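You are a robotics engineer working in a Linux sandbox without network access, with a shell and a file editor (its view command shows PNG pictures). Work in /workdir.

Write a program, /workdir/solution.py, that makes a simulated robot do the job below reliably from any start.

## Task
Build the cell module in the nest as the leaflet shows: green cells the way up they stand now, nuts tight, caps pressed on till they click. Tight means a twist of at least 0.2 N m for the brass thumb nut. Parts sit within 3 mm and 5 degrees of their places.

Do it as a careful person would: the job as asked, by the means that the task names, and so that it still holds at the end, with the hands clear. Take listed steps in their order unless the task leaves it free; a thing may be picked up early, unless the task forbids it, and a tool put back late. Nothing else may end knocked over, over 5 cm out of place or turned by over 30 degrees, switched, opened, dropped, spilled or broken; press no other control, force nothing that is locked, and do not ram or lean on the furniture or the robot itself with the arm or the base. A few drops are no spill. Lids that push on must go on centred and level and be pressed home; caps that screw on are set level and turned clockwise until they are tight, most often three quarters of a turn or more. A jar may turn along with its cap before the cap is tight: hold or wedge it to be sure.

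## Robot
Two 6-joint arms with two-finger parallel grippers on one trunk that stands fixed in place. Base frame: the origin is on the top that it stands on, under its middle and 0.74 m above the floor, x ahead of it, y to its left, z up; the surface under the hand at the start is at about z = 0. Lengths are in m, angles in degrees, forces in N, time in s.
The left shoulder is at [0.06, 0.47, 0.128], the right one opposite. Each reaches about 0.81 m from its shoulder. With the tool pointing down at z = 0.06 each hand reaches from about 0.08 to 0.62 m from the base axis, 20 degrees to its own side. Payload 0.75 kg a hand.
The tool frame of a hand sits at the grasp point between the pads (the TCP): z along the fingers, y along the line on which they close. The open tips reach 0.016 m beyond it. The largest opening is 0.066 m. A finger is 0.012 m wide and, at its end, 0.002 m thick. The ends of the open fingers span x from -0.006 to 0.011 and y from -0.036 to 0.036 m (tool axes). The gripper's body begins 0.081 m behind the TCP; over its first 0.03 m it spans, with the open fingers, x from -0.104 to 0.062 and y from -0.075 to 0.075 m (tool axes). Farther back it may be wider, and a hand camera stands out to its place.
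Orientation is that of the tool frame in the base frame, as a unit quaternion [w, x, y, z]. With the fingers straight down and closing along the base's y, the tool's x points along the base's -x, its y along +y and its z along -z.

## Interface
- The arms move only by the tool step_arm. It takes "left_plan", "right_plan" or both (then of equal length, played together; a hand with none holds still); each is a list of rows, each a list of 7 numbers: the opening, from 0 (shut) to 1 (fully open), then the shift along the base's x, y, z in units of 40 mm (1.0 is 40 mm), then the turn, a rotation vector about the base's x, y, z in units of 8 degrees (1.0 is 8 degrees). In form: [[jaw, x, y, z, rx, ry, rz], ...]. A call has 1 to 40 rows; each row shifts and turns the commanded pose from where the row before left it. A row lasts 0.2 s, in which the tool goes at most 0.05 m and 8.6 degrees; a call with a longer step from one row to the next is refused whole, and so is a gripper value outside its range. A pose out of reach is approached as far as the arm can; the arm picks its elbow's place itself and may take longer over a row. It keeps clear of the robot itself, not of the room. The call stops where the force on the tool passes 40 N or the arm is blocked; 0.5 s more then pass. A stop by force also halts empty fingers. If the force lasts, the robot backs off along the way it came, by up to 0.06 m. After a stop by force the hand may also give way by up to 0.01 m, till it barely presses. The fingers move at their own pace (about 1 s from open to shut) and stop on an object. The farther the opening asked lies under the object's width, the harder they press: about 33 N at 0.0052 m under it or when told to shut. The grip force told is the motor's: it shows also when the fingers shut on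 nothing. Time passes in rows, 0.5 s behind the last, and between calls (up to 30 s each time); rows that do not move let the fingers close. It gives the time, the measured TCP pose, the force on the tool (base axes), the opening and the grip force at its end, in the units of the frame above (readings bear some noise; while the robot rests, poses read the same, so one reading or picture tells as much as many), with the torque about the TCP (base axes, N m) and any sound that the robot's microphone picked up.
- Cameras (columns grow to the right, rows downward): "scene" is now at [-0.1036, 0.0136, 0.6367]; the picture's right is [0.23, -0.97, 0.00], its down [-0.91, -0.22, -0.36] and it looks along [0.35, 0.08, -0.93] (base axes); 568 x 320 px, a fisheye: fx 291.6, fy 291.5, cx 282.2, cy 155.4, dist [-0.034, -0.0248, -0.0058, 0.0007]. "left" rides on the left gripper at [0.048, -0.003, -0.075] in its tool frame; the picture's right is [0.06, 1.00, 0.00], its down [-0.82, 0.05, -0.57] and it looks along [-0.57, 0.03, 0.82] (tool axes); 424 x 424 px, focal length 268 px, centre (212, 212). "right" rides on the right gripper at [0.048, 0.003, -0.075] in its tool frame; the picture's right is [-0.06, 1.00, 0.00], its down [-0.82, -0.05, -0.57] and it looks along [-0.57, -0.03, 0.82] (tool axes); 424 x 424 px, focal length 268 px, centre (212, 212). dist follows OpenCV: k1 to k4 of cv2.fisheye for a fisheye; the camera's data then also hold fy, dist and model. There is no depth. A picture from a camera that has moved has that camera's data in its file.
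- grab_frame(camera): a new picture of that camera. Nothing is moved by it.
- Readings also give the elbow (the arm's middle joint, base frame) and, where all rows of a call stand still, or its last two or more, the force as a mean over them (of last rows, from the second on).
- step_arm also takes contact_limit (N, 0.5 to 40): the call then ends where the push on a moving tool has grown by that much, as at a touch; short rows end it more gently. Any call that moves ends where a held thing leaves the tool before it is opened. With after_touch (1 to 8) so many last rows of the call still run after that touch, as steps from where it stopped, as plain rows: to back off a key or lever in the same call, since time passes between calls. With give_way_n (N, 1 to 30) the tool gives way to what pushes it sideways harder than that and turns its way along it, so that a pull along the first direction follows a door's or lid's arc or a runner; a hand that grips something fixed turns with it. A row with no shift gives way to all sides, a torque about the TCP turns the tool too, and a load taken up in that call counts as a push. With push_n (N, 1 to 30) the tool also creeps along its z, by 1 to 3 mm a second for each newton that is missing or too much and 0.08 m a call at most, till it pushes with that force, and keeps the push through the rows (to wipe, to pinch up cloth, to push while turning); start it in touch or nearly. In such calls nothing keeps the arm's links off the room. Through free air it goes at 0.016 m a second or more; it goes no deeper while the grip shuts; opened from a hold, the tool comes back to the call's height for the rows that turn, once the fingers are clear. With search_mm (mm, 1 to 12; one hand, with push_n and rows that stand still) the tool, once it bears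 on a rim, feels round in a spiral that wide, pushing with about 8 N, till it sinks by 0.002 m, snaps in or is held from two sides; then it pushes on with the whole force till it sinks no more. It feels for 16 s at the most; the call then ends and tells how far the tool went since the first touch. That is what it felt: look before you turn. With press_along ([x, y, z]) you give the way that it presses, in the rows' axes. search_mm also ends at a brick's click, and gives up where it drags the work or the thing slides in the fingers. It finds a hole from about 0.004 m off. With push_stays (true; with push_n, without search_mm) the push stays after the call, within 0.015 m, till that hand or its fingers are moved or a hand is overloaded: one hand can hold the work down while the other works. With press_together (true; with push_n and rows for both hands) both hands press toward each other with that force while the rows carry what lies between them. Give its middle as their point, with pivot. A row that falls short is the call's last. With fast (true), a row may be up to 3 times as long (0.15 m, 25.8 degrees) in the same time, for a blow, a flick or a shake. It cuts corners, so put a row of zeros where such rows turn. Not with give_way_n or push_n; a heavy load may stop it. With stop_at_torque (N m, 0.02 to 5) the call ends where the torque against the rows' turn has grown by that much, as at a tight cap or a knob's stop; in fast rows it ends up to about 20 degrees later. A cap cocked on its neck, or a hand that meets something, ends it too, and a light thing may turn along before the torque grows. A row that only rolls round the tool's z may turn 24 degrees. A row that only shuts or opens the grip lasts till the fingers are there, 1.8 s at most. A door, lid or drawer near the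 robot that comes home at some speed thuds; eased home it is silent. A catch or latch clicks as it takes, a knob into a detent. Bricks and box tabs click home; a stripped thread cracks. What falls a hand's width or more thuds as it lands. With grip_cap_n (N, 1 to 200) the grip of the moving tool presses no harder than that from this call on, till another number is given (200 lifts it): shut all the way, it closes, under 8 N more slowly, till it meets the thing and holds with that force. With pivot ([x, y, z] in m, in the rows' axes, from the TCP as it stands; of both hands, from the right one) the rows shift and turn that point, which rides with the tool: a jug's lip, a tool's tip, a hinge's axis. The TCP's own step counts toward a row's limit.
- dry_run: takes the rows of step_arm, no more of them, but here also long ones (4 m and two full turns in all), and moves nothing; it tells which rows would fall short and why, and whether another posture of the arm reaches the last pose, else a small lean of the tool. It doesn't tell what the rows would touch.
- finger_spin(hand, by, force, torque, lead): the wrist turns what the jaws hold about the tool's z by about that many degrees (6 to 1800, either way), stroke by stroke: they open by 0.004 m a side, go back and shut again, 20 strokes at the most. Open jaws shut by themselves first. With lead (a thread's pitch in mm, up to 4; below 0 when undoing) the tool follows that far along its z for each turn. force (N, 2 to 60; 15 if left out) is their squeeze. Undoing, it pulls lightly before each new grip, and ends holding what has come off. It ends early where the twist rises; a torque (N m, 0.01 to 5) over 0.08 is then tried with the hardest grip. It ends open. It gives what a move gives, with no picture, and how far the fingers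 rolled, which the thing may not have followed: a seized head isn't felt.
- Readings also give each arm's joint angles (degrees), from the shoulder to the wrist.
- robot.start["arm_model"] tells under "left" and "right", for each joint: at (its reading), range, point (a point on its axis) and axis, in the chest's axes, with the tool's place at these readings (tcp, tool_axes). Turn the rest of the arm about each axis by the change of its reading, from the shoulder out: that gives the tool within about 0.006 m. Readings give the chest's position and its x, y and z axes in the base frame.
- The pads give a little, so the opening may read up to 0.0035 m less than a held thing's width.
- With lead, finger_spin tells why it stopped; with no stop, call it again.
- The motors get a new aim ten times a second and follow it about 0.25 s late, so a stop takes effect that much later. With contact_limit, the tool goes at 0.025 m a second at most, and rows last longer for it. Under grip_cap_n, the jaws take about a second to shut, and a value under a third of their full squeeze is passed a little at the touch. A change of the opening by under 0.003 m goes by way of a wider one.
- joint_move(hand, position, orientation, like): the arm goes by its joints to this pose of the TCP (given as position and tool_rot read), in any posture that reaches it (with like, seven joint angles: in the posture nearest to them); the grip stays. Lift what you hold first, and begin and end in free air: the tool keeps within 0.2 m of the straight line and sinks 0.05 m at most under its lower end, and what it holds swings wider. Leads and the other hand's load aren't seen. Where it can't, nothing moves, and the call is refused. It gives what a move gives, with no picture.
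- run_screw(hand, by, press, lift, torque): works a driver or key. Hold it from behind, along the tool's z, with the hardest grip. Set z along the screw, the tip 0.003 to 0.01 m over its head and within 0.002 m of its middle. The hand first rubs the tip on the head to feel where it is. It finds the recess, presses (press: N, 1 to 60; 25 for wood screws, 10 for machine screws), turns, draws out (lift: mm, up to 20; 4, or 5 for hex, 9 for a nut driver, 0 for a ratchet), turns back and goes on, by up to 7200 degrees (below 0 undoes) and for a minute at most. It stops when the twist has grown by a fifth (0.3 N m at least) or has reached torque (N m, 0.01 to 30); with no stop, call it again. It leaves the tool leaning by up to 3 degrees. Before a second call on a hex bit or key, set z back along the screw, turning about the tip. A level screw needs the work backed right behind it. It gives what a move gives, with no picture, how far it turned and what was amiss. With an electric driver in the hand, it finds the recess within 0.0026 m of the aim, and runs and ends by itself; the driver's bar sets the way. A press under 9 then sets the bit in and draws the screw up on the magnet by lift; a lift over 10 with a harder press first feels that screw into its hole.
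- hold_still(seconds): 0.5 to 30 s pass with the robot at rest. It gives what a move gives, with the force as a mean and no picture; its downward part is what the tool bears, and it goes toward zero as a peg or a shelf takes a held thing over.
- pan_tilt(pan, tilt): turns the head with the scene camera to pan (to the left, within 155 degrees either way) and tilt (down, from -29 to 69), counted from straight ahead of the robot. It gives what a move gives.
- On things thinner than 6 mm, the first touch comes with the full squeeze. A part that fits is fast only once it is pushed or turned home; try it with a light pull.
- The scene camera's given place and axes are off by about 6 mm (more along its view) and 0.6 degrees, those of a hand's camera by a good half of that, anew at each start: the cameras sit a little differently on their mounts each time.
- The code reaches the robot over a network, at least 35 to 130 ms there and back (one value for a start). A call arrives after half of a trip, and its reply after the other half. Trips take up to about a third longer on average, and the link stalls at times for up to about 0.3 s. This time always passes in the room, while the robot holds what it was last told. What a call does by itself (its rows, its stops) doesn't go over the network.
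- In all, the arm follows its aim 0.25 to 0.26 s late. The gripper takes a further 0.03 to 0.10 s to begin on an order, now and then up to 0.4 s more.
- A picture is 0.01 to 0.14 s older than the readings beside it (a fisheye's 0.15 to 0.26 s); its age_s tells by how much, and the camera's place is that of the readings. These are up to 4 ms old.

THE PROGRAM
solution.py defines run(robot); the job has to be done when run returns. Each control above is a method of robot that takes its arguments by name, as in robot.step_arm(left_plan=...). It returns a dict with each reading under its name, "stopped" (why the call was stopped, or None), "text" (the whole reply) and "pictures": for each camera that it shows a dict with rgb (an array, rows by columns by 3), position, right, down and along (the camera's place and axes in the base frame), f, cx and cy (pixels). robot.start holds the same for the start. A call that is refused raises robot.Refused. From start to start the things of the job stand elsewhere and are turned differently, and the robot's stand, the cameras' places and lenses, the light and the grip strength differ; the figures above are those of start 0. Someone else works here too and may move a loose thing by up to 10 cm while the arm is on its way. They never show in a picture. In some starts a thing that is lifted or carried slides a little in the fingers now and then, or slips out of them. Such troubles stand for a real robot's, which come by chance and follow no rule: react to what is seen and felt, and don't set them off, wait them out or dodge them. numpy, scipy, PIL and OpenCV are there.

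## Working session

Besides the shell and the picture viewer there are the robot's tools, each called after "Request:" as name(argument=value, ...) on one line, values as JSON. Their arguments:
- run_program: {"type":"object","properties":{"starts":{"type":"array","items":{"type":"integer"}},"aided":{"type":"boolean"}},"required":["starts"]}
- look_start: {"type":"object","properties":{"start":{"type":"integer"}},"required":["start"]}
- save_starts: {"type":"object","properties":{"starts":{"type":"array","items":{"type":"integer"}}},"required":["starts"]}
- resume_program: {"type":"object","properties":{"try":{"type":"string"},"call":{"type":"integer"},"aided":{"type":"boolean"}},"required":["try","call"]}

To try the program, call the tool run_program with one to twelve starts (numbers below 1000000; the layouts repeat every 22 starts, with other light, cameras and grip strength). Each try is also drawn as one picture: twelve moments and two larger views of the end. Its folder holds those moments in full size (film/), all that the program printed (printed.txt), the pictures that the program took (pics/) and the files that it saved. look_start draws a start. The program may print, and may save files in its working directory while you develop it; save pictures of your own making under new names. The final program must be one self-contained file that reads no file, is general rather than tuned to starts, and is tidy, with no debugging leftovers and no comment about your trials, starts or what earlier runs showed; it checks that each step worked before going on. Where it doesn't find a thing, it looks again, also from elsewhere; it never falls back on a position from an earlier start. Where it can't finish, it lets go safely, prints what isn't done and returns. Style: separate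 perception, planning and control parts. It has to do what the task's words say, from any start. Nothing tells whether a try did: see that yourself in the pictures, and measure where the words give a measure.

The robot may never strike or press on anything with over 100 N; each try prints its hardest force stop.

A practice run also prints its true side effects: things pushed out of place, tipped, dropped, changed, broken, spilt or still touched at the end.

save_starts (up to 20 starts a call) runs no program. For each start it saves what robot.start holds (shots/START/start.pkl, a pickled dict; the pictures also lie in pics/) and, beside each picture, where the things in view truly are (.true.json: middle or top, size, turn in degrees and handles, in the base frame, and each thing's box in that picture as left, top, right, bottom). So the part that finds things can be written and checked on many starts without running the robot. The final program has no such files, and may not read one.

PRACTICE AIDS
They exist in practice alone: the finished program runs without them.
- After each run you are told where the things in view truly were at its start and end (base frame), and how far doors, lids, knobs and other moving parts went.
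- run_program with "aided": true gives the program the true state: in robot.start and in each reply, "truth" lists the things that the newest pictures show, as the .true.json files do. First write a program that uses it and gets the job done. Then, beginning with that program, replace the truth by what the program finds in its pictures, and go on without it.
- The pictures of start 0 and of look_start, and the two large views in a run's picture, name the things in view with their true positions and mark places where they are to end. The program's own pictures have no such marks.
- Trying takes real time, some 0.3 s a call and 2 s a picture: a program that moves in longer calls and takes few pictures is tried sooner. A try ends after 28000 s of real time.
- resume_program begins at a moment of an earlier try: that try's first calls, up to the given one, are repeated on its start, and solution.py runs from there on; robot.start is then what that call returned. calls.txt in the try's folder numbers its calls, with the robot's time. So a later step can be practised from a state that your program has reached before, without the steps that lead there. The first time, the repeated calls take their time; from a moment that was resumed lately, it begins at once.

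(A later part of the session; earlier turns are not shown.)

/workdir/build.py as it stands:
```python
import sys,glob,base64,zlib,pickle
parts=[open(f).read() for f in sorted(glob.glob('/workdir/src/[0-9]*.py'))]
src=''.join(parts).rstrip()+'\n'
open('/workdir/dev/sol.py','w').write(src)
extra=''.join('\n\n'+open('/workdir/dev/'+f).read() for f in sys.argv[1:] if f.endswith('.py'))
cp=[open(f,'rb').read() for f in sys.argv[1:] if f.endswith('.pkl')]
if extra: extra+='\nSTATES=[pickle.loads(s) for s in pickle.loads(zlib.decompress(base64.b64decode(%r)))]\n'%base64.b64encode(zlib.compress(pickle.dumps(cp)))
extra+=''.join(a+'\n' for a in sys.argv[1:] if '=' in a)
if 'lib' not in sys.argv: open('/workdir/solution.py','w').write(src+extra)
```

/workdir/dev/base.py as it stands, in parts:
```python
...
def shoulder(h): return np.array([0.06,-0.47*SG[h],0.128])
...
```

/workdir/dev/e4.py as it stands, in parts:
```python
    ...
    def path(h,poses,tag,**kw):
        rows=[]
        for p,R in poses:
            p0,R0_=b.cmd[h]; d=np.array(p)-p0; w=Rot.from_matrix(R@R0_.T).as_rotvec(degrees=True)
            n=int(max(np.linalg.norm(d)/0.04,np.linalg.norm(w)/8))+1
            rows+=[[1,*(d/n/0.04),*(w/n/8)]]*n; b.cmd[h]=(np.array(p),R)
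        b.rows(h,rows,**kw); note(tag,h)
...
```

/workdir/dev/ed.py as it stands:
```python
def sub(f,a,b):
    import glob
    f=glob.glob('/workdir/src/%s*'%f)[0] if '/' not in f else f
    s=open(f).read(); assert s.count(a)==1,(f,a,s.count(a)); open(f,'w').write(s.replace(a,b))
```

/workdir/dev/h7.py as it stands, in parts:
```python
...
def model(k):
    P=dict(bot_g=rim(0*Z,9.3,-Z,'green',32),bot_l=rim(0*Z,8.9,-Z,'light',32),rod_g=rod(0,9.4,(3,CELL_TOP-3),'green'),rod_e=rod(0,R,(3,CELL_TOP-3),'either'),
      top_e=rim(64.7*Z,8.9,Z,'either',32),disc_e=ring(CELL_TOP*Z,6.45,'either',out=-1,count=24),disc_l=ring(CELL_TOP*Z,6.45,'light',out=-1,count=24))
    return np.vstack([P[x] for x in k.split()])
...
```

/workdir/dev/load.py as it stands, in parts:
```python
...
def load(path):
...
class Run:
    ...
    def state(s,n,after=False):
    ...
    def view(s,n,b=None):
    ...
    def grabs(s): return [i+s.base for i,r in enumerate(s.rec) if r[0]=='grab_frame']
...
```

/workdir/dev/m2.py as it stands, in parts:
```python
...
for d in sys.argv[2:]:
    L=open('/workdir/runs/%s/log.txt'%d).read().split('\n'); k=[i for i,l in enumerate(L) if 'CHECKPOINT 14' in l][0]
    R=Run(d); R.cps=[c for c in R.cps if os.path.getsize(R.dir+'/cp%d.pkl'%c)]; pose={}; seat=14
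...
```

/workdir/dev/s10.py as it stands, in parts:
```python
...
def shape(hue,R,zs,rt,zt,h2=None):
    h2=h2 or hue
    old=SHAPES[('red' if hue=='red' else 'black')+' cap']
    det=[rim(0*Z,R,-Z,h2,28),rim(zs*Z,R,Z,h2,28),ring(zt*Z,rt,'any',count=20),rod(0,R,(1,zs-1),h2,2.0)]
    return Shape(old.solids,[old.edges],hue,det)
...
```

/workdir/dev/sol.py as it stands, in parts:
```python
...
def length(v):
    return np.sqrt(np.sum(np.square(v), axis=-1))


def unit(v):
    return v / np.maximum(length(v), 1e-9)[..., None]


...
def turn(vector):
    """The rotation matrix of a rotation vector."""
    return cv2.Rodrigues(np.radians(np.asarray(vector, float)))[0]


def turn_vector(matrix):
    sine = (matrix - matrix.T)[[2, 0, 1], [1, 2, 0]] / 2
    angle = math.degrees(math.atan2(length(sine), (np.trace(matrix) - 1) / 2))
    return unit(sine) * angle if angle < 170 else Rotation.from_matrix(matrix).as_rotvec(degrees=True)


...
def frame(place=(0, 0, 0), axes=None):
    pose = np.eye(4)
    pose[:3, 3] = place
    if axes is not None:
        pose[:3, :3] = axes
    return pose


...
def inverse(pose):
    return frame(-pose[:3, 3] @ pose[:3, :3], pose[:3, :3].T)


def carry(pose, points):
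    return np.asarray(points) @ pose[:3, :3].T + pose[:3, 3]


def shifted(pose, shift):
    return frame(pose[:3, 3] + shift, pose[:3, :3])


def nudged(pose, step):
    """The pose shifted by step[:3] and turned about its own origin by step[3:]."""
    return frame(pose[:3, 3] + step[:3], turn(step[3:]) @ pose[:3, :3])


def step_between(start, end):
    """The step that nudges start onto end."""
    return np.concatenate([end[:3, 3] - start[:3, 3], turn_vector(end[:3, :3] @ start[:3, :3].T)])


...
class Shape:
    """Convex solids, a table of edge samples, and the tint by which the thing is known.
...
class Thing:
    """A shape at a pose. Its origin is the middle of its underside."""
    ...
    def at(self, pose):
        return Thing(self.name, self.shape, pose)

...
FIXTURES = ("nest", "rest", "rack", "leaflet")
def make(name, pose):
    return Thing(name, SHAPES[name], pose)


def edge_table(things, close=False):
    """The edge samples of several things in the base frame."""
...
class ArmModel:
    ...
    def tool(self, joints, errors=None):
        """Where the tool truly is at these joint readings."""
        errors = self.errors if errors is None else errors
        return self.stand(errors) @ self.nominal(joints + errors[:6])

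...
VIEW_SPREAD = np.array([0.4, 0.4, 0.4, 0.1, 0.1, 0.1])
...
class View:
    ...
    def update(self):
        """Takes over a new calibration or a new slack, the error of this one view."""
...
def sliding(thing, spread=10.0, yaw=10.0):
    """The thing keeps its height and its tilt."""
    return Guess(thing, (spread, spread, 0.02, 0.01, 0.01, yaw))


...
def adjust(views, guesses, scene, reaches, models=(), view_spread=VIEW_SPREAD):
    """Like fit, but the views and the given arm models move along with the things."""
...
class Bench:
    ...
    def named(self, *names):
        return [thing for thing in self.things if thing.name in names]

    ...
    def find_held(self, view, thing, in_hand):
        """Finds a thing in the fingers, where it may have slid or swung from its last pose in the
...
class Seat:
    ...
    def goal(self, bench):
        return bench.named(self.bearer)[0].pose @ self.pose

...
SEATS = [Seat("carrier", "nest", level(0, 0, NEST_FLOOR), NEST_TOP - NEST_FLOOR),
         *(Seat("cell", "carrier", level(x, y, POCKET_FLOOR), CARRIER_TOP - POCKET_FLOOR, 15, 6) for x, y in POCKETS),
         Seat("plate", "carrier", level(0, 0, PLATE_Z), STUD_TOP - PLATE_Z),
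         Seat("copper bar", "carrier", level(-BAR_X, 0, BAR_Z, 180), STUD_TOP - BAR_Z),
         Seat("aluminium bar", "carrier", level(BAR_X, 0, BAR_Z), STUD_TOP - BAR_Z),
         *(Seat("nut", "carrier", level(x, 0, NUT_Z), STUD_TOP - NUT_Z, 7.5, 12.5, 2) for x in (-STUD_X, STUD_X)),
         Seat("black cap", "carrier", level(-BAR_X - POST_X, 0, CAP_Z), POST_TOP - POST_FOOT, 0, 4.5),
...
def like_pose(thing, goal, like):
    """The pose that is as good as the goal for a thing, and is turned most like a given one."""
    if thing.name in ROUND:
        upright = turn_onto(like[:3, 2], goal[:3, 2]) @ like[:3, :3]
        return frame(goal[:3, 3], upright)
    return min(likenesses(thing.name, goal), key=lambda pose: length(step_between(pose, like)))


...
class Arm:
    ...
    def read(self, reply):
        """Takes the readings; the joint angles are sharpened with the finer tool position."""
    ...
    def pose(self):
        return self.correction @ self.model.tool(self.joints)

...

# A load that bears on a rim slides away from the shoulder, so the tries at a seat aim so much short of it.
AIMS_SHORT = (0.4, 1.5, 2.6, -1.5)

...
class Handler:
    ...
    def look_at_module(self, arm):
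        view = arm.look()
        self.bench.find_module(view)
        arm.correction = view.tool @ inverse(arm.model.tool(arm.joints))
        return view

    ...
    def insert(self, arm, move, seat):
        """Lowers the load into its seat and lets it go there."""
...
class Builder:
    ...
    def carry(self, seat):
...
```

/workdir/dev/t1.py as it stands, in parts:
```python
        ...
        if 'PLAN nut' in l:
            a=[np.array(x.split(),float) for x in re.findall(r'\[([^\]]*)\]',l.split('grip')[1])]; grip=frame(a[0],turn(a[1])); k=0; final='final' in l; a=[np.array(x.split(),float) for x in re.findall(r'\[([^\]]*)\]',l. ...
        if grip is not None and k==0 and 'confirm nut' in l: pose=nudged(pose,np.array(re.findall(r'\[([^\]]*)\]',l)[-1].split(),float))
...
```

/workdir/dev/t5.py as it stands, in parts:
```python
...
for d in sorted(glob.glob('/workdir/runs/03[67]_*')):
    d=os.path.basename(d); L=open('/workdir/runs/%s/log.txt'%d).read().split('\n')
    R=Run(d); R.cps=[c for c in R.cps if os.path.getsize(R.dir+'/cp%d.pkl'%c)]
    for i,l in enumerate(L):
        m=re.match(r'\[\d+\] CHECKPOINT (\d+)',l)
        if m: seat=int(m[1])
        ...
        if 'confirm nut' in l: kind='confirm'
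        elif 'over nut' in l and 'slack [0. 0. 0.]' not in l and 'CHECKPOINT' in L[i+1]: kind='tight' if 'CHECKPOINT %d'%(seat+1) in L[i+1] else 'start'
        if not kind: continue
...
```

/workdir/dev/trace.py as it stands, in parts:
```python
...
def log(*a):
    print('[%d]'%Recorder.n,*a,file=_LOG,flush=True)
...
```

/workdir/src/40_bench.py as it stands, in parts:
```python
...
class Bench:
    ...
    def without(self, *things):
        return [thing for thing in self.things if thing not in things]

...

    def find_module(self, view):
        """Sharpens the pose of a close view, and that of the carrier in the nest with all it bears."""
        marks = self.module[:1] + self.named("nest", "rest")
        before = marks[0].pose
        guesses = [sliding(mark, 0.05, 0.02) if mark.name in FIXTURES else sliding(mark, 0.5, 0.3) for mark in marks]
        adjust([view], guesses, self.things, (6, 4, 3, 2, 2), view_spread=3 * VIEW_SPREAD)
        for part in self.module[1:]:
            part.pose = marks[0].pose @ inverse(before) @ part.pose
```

View /workdir/runs/038_start70/film.png

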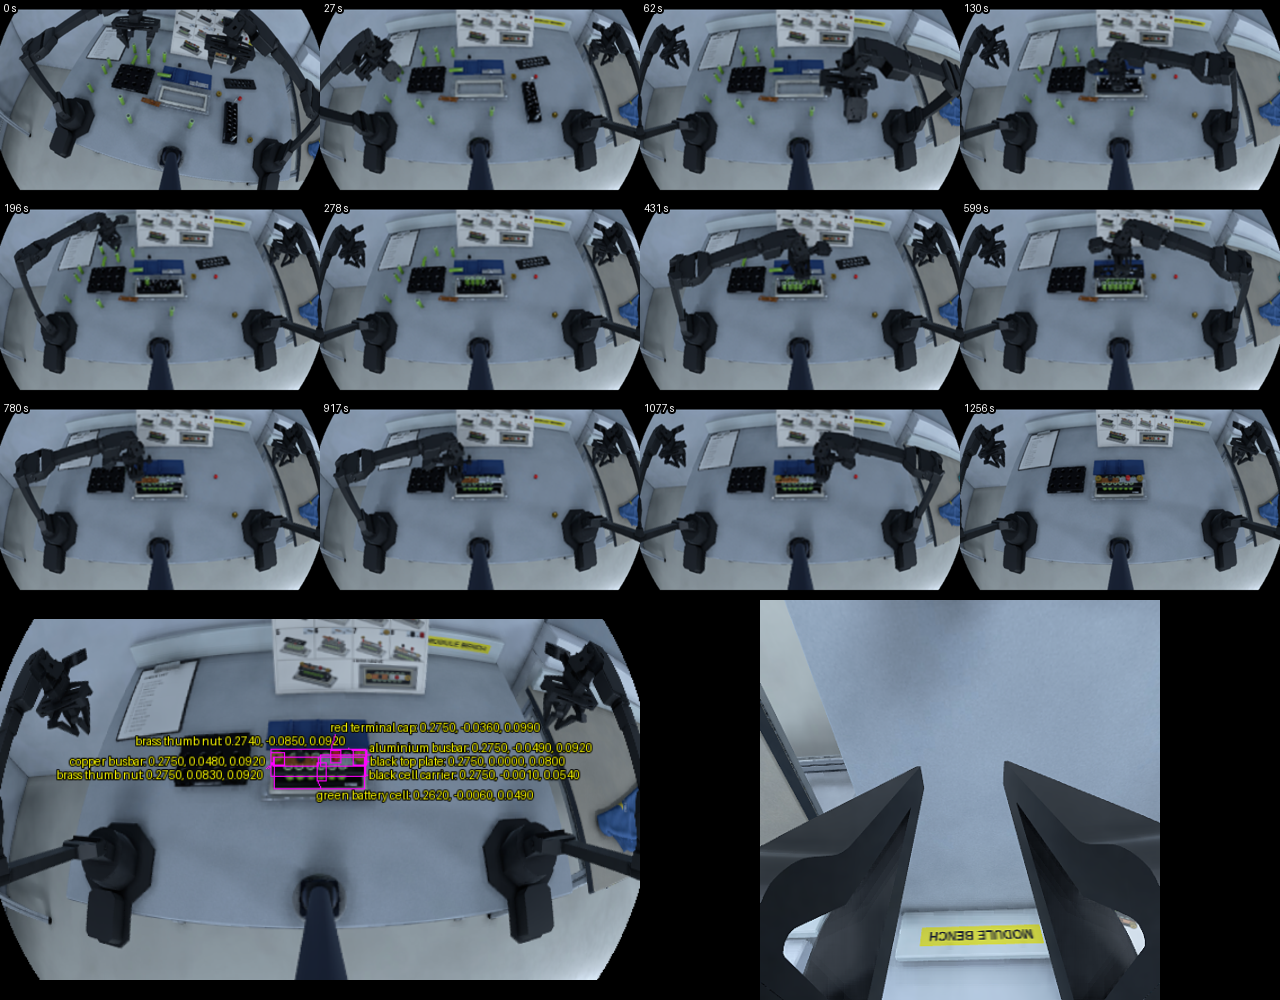

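```bash
cd /workdir; awk -F'[][]' '$2>=536 && $2<=585' runs/038_start52/log.txt | uniq | sed 's/  */ /g; s/\[ /[/g' | grep -v ">>" | cut -c1-150 | head -42; cd dev; cat > t7.py <<'E'
from load import *
np.set_printoptions(precision=1,suppress=True,linewidth=250)
for d in sorted(glob.glob('/workdir/runs/03[68]_*')):
    R=Run(os.path.basename(d)); row={}
    for c in R.cps:
        st=pickle.load(open(R.dir+'/cp%d.pkl'%c,'rb')); T=dict((n,x['pose']) for n,x in st['things'])
        if st['module']: row[len(st['module'])]=(T['carrier']-T['nest'])[:2,3]
    print(d[-11:],T['nest'][:2,3],'x',np.array([row[k][0] for k in (1,4,7,10,13,14,15,16,17,18,19,20)]),'y',np.array([row[k][1] for k in (1,7,13,14,15,16,17,18,19,20)]))
E
python t7.py
```

```text
[536] over nut 0.70 [0.21 0.61 2.41 -0.02 0.3 0. ] side 0.7 up 2.4 ptp 0.1 slack [-0.88 -0.34 1.57]
[536] CHECKPOINT 17 nut t=0 cpu 101
[536] PLAN nut right cost 0.00 final [200.9 -216.8 0. ] [-0. 0. 59.6] lean 0 0 grip [0. 0. 20.] [0. 180. 0.] open 40 40
[539] confirm nut True 0.85 first 0.85 [-0.17 -0.28 0. 0. -0. -0. ]
[544] shut 25.5 [-2.4 -4. 3.5]
[547] sight 0.85 moved [0.34 0.35 -0.51 0.03 0.4 -0.03] slack [0.1 -0.12 1.58] off [-3.36 -1.28 58.79 -0.68 0.23 0.3 ]
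[548] bring [-1.03 -1.17 27.5 0.12 0.12 0.25] [1.1 1.6 3.4]
[549] sight 0.84 moved [0.06 0.02 -0.15 0.06 0.03 -0. ] slack [0.12 -0.25 1.47] off [-1.15 -1.31 27.52 0.07 0.14 0.24]
[550] bring [-0.18 -0.92 20.05 0.06 0.02 -0.26] [0.3 0.8 3.6]
[551] bring [0.95 0.53 8.46 0.49 -0.39 -0.07] [3.1 4.6 10.6]
[552] sight 0.86 moved [-0.07 -0.03 -0.11 0.11 1.14 -0.01] slack [0.02 -0.13 1.35] off [1.08 0.62 8.45 -0.59 0.05 -0.19]
[555] bring [-1.36 -0.09 24.57 -0.22 0.09 0.29] [7.7 12.3 -0.3]
[556] sight 0.86 moved [-0.18 0.01 0.49 0.37 -0.28 -0.03] slack [-0.24 -0.11 1.53] off [-1.71 0.09 24.22 -0.17 -0.31 0.41]
[557] bring [0.02 -0.65 22.83 0.06 0. -0.01] [6.9 12.1 1.5]
[558] bring [-0.67 -1.57 18.9 0.12 -0.02 -0.02] [3.5 5.2 2.4]
[559] bring [-0.79 -2.16 14.25 0.23 -0.18 -0.23] [-4. -5.5 -3.2]
[560] bring [-0.69 -1.18 14.48 0.3 0.01 -0.05] [1.4 2.5 9.5]
[561] sight 0.83 moved [0.02 -0.09 -0.08 0.13 -0.07 -0.01] slack [-0.2 0.7 1.76] off [-0.43 -0.62 14.74 0.21 -0.15 -0.19]
[564] bring [-1.6 -2.07 25.72 0.03 0.02 -0.04] [7.1 11.9 1.3]
[565] sight 0.82 moved [0.01 0.02 -0.1 0.05 -0.09 -0.01] slack [-0.29 1.07 1.97] off [-1.74 -1.88 25.97 0.04 -0.01 -0.17]
[566] bring [-1.24 -1.51 20.93 -0.01 0.16 -0.13] [-0.8 1.5 4.5]
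[567] bring [-0.55 -1.42 14.86 0.65 -0.38 0.3 ] [-0.9 -0.6 18. ]
[568] bring [-0.43 -1.1 14.2 0.88 -0.5 -0.29] [-0.3 -0.2 20. ]
[569] sight 0.83 moved [0.22 -0.09 -0.57 0.04 -0.24 -0. ] slack [-0.12 1.07 1.72] off [-0.25 -1.2 14.56 1.14 -0.66 -0.29]
[571] bring [0.25 0.47 28.52 0.19 0. 0.03] [-6.6 -10.5 -2.8]
[572] sight 0.84 moved [-0.2 0.11 0.03 -0.19 -0.67 0. ] slack [-0.06 -0.06 1.32] off [0.15 -0.27 28.16 0.92 -0.2 0.3 ]
[573] bring [0.81 0.65 21.65 0.03 0.14 -0.16] [-6.7 -10.7 -3.7]
[574] bring [2.41 1.3 8.18 -0.14 -0.45 0.22] [2.6 1.7 11. ]
[575] sight 0.87 moved [0.1 -0.02 -0.02 -0.06 0.56 0.01] slack [-0. -0.49 1.15] off [2.57 0.96 8.11 -0.5 -0.16 0.17]
[578] over nut 0.81 [1.93 0.74 9.68 -0.76 0.09 -0. ] side 2.2 up 9.7 ptp 0.3 slack [-0.18 -0.23 1.8 ]
[578] CHECKPOINT 17 nut t=0 cpu 107
[581] over nut 0.72 [0.95 0.08 5.04 -3.98 4.97 -0.03] side 2.5 up 5.0 ptp 2.9 slack [-0.22 0.07 0.68]
[583] shut 25.8 [2.1 2.8 6.9]
[584] rolled 315.5 to 157.8 twist 0.01 25.3 [-2.6 -5.1 3.4]
036_start42 [271.4  49.5] x [-0.  -0.4 -0.5 -0.   1.1  1.1  1.1  1.1  0.3 -1.6 -1.6 -1.6] y [-0.  -0.7 -0.9 -0.9 -1.2 -1.2 -1.1 -0.7 -0.7 -0.7]
036_start43 [271.6   0. ] x [-0.   0.7  0.7  0.8  0.8  0.8  0.8  0.3 -0.9 -0.9 -0.9 -0.9] y [ 0.  -0.7 -0.7 -0.7 -0.7  0.1 -0.1 -0.2 -0.  -0. ]
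036_start45 [274.7  -2.4] x [-0.  -0.4 -0.7 -0.1  0.   0.   0.1  0.1 -1.5 -1.3 -1.3 -1.3] y [ 0.  -0.6 -0.6 -0.6 -0.6 -0.6  0.1  0.1 -0.  -0. ]
036_start46 [268.7 -47.7] x [-0.   0.1  0.1  0.6  0.3  0.3  0.4  0.4 -0.2 -1.3 -1.3 -1.3] y [0.  0.6 0.6 0.6 0.6 0.9 0.9 1.2 1.2 1.2]
036_start80 [274.   -3.5] x [-0.  -0.3  0.  -0.2 -0.1 -0.6 -0.6 -0.3 -0.4 -0.5  0.   0. ] y [ 0.  -0.5 -0.2 -0.2 -0.2  0.3 -0.   0.1  0.3  0.3]
038_start52 [276.7  -0.5] x [-0.  -0.6 -0.7 -0.2  0.  -0.5 -0.4 -0.4 -1.6 -1.6 -1.6 -1.6] y [ 0.   0.4  0.3  0.3  0.3 -0.2 -1.1 -1.1 -1.1 -1.1]
038_start70 [276.2  -1.2] x [-0.  -0.   0.2  0.2  0.1 -0.6 -0.5 -0.5 -0.6 -2.4 -2.4 -2.4] y [ 0.  -0.4  0.2  0.1  0.1  0.1 -0.4 -1.  -0.9 -0.9]
```

```bash
cd /workdir/dev; cat > m4.py <<'E'
from load import *
import re,sol,copy
def fm(self,view,kind):
    what,keep,spread=kind
    base=self.module[0].pose; seat=SEATS[0].goal(self); seat=like_pose(self.module[0],seat,base)
    parts={'carrier':self.module[:1],'plate':self.module[13:14],'both':self.module[:1]+self.module[13:14],'bars':self.module[:1]+self.module[13:16],'all':self.module[:16]}[what]
    start=nudged(seat,keep*step_between(seat,base))
    whole=Thing('module',Shape(self.module[13].shape.solids,[edge_table([p.at(inverse(base)@p.pose) for p in parts],True)]),start)
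    for part in self.module: part.pose=start@inverse(base)@part.pose
    guesses=[sliding(whole,spread,.6*spread)]+[sliding(m,0.05,0.02) for m in self.named('nest','rest')]
    adjust([view],guesses,self.things,(6,4,3,2,2),view_spread=3*VIEW_SPREAD)
    for part in self.module: part.pose=whole.pose@inverse(start)@part.pose
KINDS=[('carrier',1,.5),('carrier',0,.5),('carrier',.6,.5),('carrier',1,.01),('carrier',0,.01),('plate',1,.5),('plate',0,.5),('plate',0,.2),('both',0,.5),('both',0,.2),('both',.6,.2),('bars',0,.3),('all',0,.3)]; res=[]
for d in sys.argv[2:]:
    L=open('/workdir/runs/%s/log.txt'%d).read().split('\n'); k=[i for i,l in enumerate(L) if 'CHECKPOINT 14' in l][0]
    R=Run(d); R.cps=[c for c in R.cps if os.path.getsize(R.dir+'/cp%d.pkl'%c)]; pose={}; seat=14; grip=None
    for l in L[k:]:
        m=re.match(r'\[\d+\] CHECKPOINT (\d+)',l)
        if m: seat=int(m[1]); grip=None
        if 'PLAN' in l and 'final' in l:
            a=[np.array(x.split(),float) for x in re.findall(r'\[([^\]]*)\]',l.split('grip')[1])]; grip=frame(a[0],turn(a[1])); held=shifted(inverse(grip),-.6*Z); cnt=0
        if not('  sight' in l or ('  over' in l and 'slack [0. 0. 0.]' not in l)): continue
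        n=int(l[1:l.index(']')]); b=R.state(n-1); v0=R.view(n,b); B=b.bench; S=SEATS[seat]
        if length((v0.tool-S.goal(B))[:2,3])>40: continue
        insight='  sight' in l and grip is not None; fx=[t.pose for t in B.named('nest','rest')]
        if insight: held,sc=B.find_held(v0,make(S.name,np.eye(4)),held); cnt+=1
        for kind in KINDS:
            v=copy.copy(v0); p=pose.setdefault(kind,B.module[0].pose)
            for t,q in zip(B.named('nest','rest'),fx): t.pose=q
            for part,s in zip(B.module,SEATS): part.pose=p if s is SEATS[0] else p@s.pose
            fm(B,v,kind); pose[kind]=q=frame(B.module[0].pose[:3,3],turn(turn_vector(B.module[0].pose[:3,:3]))); g=S.goal(B)
            if insight: res.append(dict(run=d,n=n,seat=seat,kind=kind,cnt=cnt,off=(v.tool@held-g)[:3,3],raw=(v0.tool@held)[:3,3],goal=carry(v0.tool@inverse(v.tool),g[:3,3]),out=unit((g[:3,3]-v.model.shoulder)*(1,1,0)),release=S.release))
pickle.dump(res,open('/workdir/tmp/m4%s.pkl'%sys.argv[1],'wb'))
E
cat > m5.py <<'E'
import pickle,numpy as np
np.set_printoptions(precision=2,suppress=True,linewidth=250)
res=sum((pickle.load(open('/workdir/tmp/m4%s.pkl'%k,'rb')) for k in 'ab'),[])
for kind in dict.fromkeys(r['kind'] for r in res):
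    R=[r for r in res if r['kind']==kind]; row=[]
    for seats in ((14,15),(16,),(17,),(18,19)):
        e=[]
        for a,b in zip(R,R[1:]):
            if b['seat'] in seats and b['cnt']==a['cnt']+1 and b['cnt']>=3 and b['off'][2]<b['release']+3.5 :
                d=(b['raw']-a['goal'])[:2]; e.append((d@b['out'][:2],np.hypot(*d)))
        e=np.array(e); row.append('%d: rad %5.2f±%.2f %s'%(len(e),e[:,0].mean(),e[:,0].std(),np.percentile(e[:,1],(50,90,100))))
    print('%-22s'%str(kind),' | '.join(row))
E
R=($(cd ../runs; ls -d 03[678]_*)); export OMP_NUM_THREADS=1 OPENBLAS_NUM_THREADS=1; time (python m4.py a ${R[@]:0:8} & python m4.py b ${R[@]:8} ; wait); python m5.py
```

```text
('carrier', 1, 0.5)    34: rad  0.52±0.73 [0.96 1.99 2.3 ] | 17: rad -0.36±0.74 [0.87 1.51 1.85] | 18: rad  0.60±0.89 [0.81 1.89 2.71] | 30: rad  0.81±0.94 [1.76 2.74 3.04]
('carrier', 0, 0.5)    33: rad  0.63±0.76 [1.03 1.89 2.66] | 17: rad -0.11±0.69 [0.79 1.17 1.41] | 18: rad  0.52±0.54 [0.61 1.34 1.58] | 30: rad  0.40±0.96 [1.12 2.07 3.4 ]
('carrier', 0.6, 0.5)  33: rad  0.64±0.76 [1.03 1.9  2.66] | 17: rad -0.11±0.65 [0.78 1.09 1.41] | 18: rad  0.51±0.52 [0.6  1.12 1.8 ] | 30: rad  0.43±0.95 [1.12 2.07 3.38]
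('carrier', 1, 0.01)   33: rad  0.65±0.76 [1.04 1.86 2.65] | 17: rad -0.09±0.66 [0.8  1.21 1.52] | 18: rad  0.47±0.57 [0.63 1.42 1.83] | 30: rad  0.41±0.95 [1.12 2.1  3.04]
('carrier', 0, 0.01)   33: rad  0.62±0.75 [1.04 1.86 2.66] | 17: rad -0.12±0.68 [0.83 1.16 1.49] | 18: rad  0.47±0.56 [0.61 1.4  1.81] | 30: rad  0.38±0.96 [1.12 2.03 3.04]
('plate', 1, 0.5)      34: rad  0.51±0.98 [1.17 1.76 2.46] | 17: rad -0.56±0.68 [1.02 1.53 1.96] | 18: rad -0.24±0.68 [0.94 1.54 1.91] | 30: rad  0.24±0.79 [0.88 1.27 2.9 ]
('plate', 0, 0.5)      34: rad  0.49±1.01 [1.07 1.95 2.49] | 17: rad -0.39±0.48 [0.96 1.13 1.33] | 18: rad  0.16±0.52 [0.65 1.03 1.28] | 30: rad  0.16±0.69 [0.79 1.19 2.76]
('plate', 0, 0.2)      34: rad  0.49±1.03 [1.06 1.97 2.75] | 17: rad -0.30±0.50 [0.91 1.1  1.27] | 18: rad  0.20±0.44 [0.46 0.84 1.28] | 30: rad  0.18±0.79 [0.78 1.39 2.8 ]
('both', 0, 0.5)       34: rad  0.47±1.01 [1.09 1.95 2.49] | 17: rad -0.31±0.51 [0.65 1.13 1.33] | 18: rad  0.28±0.56 [0.53 1.2  1.56] | 30: rad  0.19±0.72 [0.78 1.25 2.76]
('both', 0, 0.2)       34: rad  0.47±1.02 [1.06 1.97 2.75] | 17: rad -0.29±0.50 [0.81 1.1  1.27] | 18: rad  0.33±0.56 [0.51 0.97 1.91] | 30: rad  0.19±0.80 [0.78 1.7  2.8 ]
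('both', 0.6, 0.2)     34: rad  0.46±0.98 [1.06 1.85 2.44] | 17: rad -0.31±0.50 [0.88 1.1  1.28] | 18: rad  0.34±0.55 [0.52 1.04 1.9 ] | 30: rad  0.18±0.76 [0.79 1.36 2.82]
('bars', 0, 0.3)       34: rad  0.28±1.00 [1.02 1.85 2.56] | 17: rad -0.42±0.55 [0.62 1.29 1.57] | 18: rad  0.23±0.47 [0.65 0.85 0.88] | 30: rad  0.32±0.80 [0.72 1.28 2.95]
('all', 0, 0.3)        34: rad  0.26±0.85 [0.98 1.6  2.04] | 17: rad -0.49±0.53 [0.93 1.46 1.62] | 18: rad  0.07±0.47 [0.54 0.89 0.95] | 30: rad  0.39±0.79 [0.77 1.51 2.5 ]
real	3m54.156s
user	7m7.478s
sys	0m5.700s
```

```bash
cd /workdir; python - <<'E'
import sys,re; sys.path.insert(0,'/workdir/dev')
from ed import sub
s=open('src/40_bench.py').read(); old=s[s.index('    def find_module'):].rstrip('\n')
sub('40',old,'''    def place_view(self, view):
        """Sharpens the pose of a close view. The module has some play in the nest, so the view is
        placed in relation to the carrier or, once that is covered, to the plate."""
        marks = [part for part in self.module if part.name in ("carrier", "plate")][-1:] + self.named("nest", "rest")
        twins = [mark.at(mark.pose) for mark in marks]
        guesses = [sliding(twin, 0.05, 0.02) if twin.name in FIXTURES else sliding(twin, 0.35, 0.2) for twin in twins]
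        adjust([view], guesses, self.without(*marks) + twins, (6, 4, 3, 2, 2), view_spread=3 * VIEW_SPREAD)
        view.slack = step_between(view.unsettled, marks[0].pose @ inverse(twins[0].pose) @ view.pose)
        view.update()''')
sub('60','self.bench.find_module(view)','self.bench.place_view(view)')
sub('60','''# A load that bears on a rim slides away from the shoulder, so the tries at a seat aim so much short of it.
AIMS_SHORT = (0.4, 1.5, 2.6, -1.5)''','''# How far short of a seat each try aims: a load that bears on a rim slides away from the shoulder.
AIMS_SHORT = (0.3, 1.0, -1.0, 2.0)''')
sub('48','7.5, 12.5, 2) for x','7.5, 12.5, 3) for x')
E
cat src/10_geometry.py | sed -n 1,110p
```

```text
"""Builds the cell module in its nest with two arms.

The file has five parts: geometry, the shapes of the things, perception, planning, and control
with the job itself. Lengths are in millimetres and angles in degrees; only the calls to the
robot use metres. A pose is a 4 x 4 matrix.
"""
import collections
import copy
import functools
import itertools
import math

import cv2
import numpy as np
from scipy.linalg import block_diag
from scipy.spatial import ConvexHull, KDTree
from scipy.spatial.transform import Rotation

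# ======================================================================================
# Geometry
# ======================================================================================

X, Y, Z = np.eye(3)


def length(v):
    return np.sqrt(np.sum(np.square(v), axis=-1))


def unit(v):
    return v / np.maximum(length(v), 1e-9)[..., None]


def dot(a, b):
    return np.sum(a * b, axis=-1)


def ramp(value, low, high):
    """0 at low, 1 at high, and linear between."""
    return np.clip((value - low) / (high - low), 0, 1)


def angle_between(a, b):
    return np.degrees(np.arccos(np.clip(dot(unit(a), unit(b)), -1, 1)))


def turn(vector):
    """The rotation matrix of a rotation vector."""
    return cv2.Rodrigues(np.radians(np.asarray(vector, float)))[0]


def turn_vector(matrix):
    sine = (matrix - matrix.T)[[2, 0, 1], [1, 2, 0]] / 2
    angle = math.degrees(math.atan2(length(sine), (np.trace(matrix) - 1) / 2))
    return unit(sine) * angle if angle < 170 else Rotation.from_matrix(matrix).as_rotvec(degrees=True)


def turn_onto(a, b):
    """The smallest rotation that takes direction a to direction b."""
    axis = np.cross(a, b)
    if length(axis) < 1e-6:
        axis = np.cross(a, X if abs(a[0]) < 0.7 else Y)
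    return turn(unit(axis) * angle_between(a, b))


def frame(place=(0, 0, 0), axes=None):
    pose = np.eye(4)
    pose[:3, 3] = place
    if axes is not None:
        pose[:3, :3] = axes
    return pose


def level(x, y, z=0.0, yaw=0.0):
    return frame((x, y, z), turn(Z * yaw))


def yaw_of(direction):
    return math.degrees(math.atan2(direction[1], direction[0]))


def inverse(pose):
    return frame(-pose[:3, 3] @ pose[:3, :3], pose[:3, :3].T)


def carry(pose, points):
    return np.asarray(points) @ pose[:3, :3].T + pose[:3, 3]


def shifted(pose, shift):
    return frame(pose[:3, 3] + shift, pose[:3, :3])


def nudged(pose, step):
    """The pose shifted by step[:3] and turned about its own origin by step[3:]."""
    return frame(pose[:3, 3] + step[:3], turn(step[3:]) @ pose[:3, :3])


def step_between(start, end):
    """The step that nudges start onto end."""
    return np.concatenate([end[:3, 3] - start[:3, 3], turn_vector(end[:3, :3] @ start[:3, :3].T)])


class Solid:
    """A convex piece of a thing."""

    FACES = 14

    def __init__(self, corners):
        self.corners = np.array(corners, float)
```

```bash
cd /workdir; grep -ln find_module dev/*.py | tr '\n' ' '; sed -i 's/find_module/place_view/g' dev/t1.py dev/t5.py dev/k7.py; python build.py trace.py MAXCALLS=1500; cd dev; python - <<'E'
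from load import *
np.set_printoptions(precision=2,suppress=True,linewidth=220)
R=Run('038_start52')
for n in [g for g in R.grabs() if 90<g<125 or 546<g<553]:
    b=R.state(n-1); v=R.view(n,b); b.bench.place_view(v); print(n,v.slack)
E
cd ..; cp -r src bak/src_13; df -h /workdir | tail -1
```

```text
dev/h1.py dev/k7.py dev/s12.py dev/s5.py dev/s9.py dev/sol.py dev/t1.py dev/t5.py dev/x_ins.py dev/x_nut.py 95 [-0.06  0.53 -0.21  0.11  0.06  0.02]
97 [ 0.21 -0.61  0.27  0.25  0.18  0.05]
102 [ 0.27 -0.78 -0.34  0.21  0.09 -0.07]
105 [-0.03 -0.47  0.04  0.05  0.04 -0.01]
108 [ 0. -0.  0.  0.  0. -0.]
116 [ 0.27 -0.14  0.52  0.02  0.07  0.1 ]
118 [ 0.39  0.49  0.36 -0.    0.15 -0.09]
547 [ 0.25 -0.43  1.03 -0.07 -0.09  0.37]
549 [ 0.22 -0.94  0.68 -0.05 -0.1   0.44]
552 [ 0.12 -1.    0.5  -0.03 -0.16  0.35]
/dev/vda        252G  3.5G   78G   5% /
```

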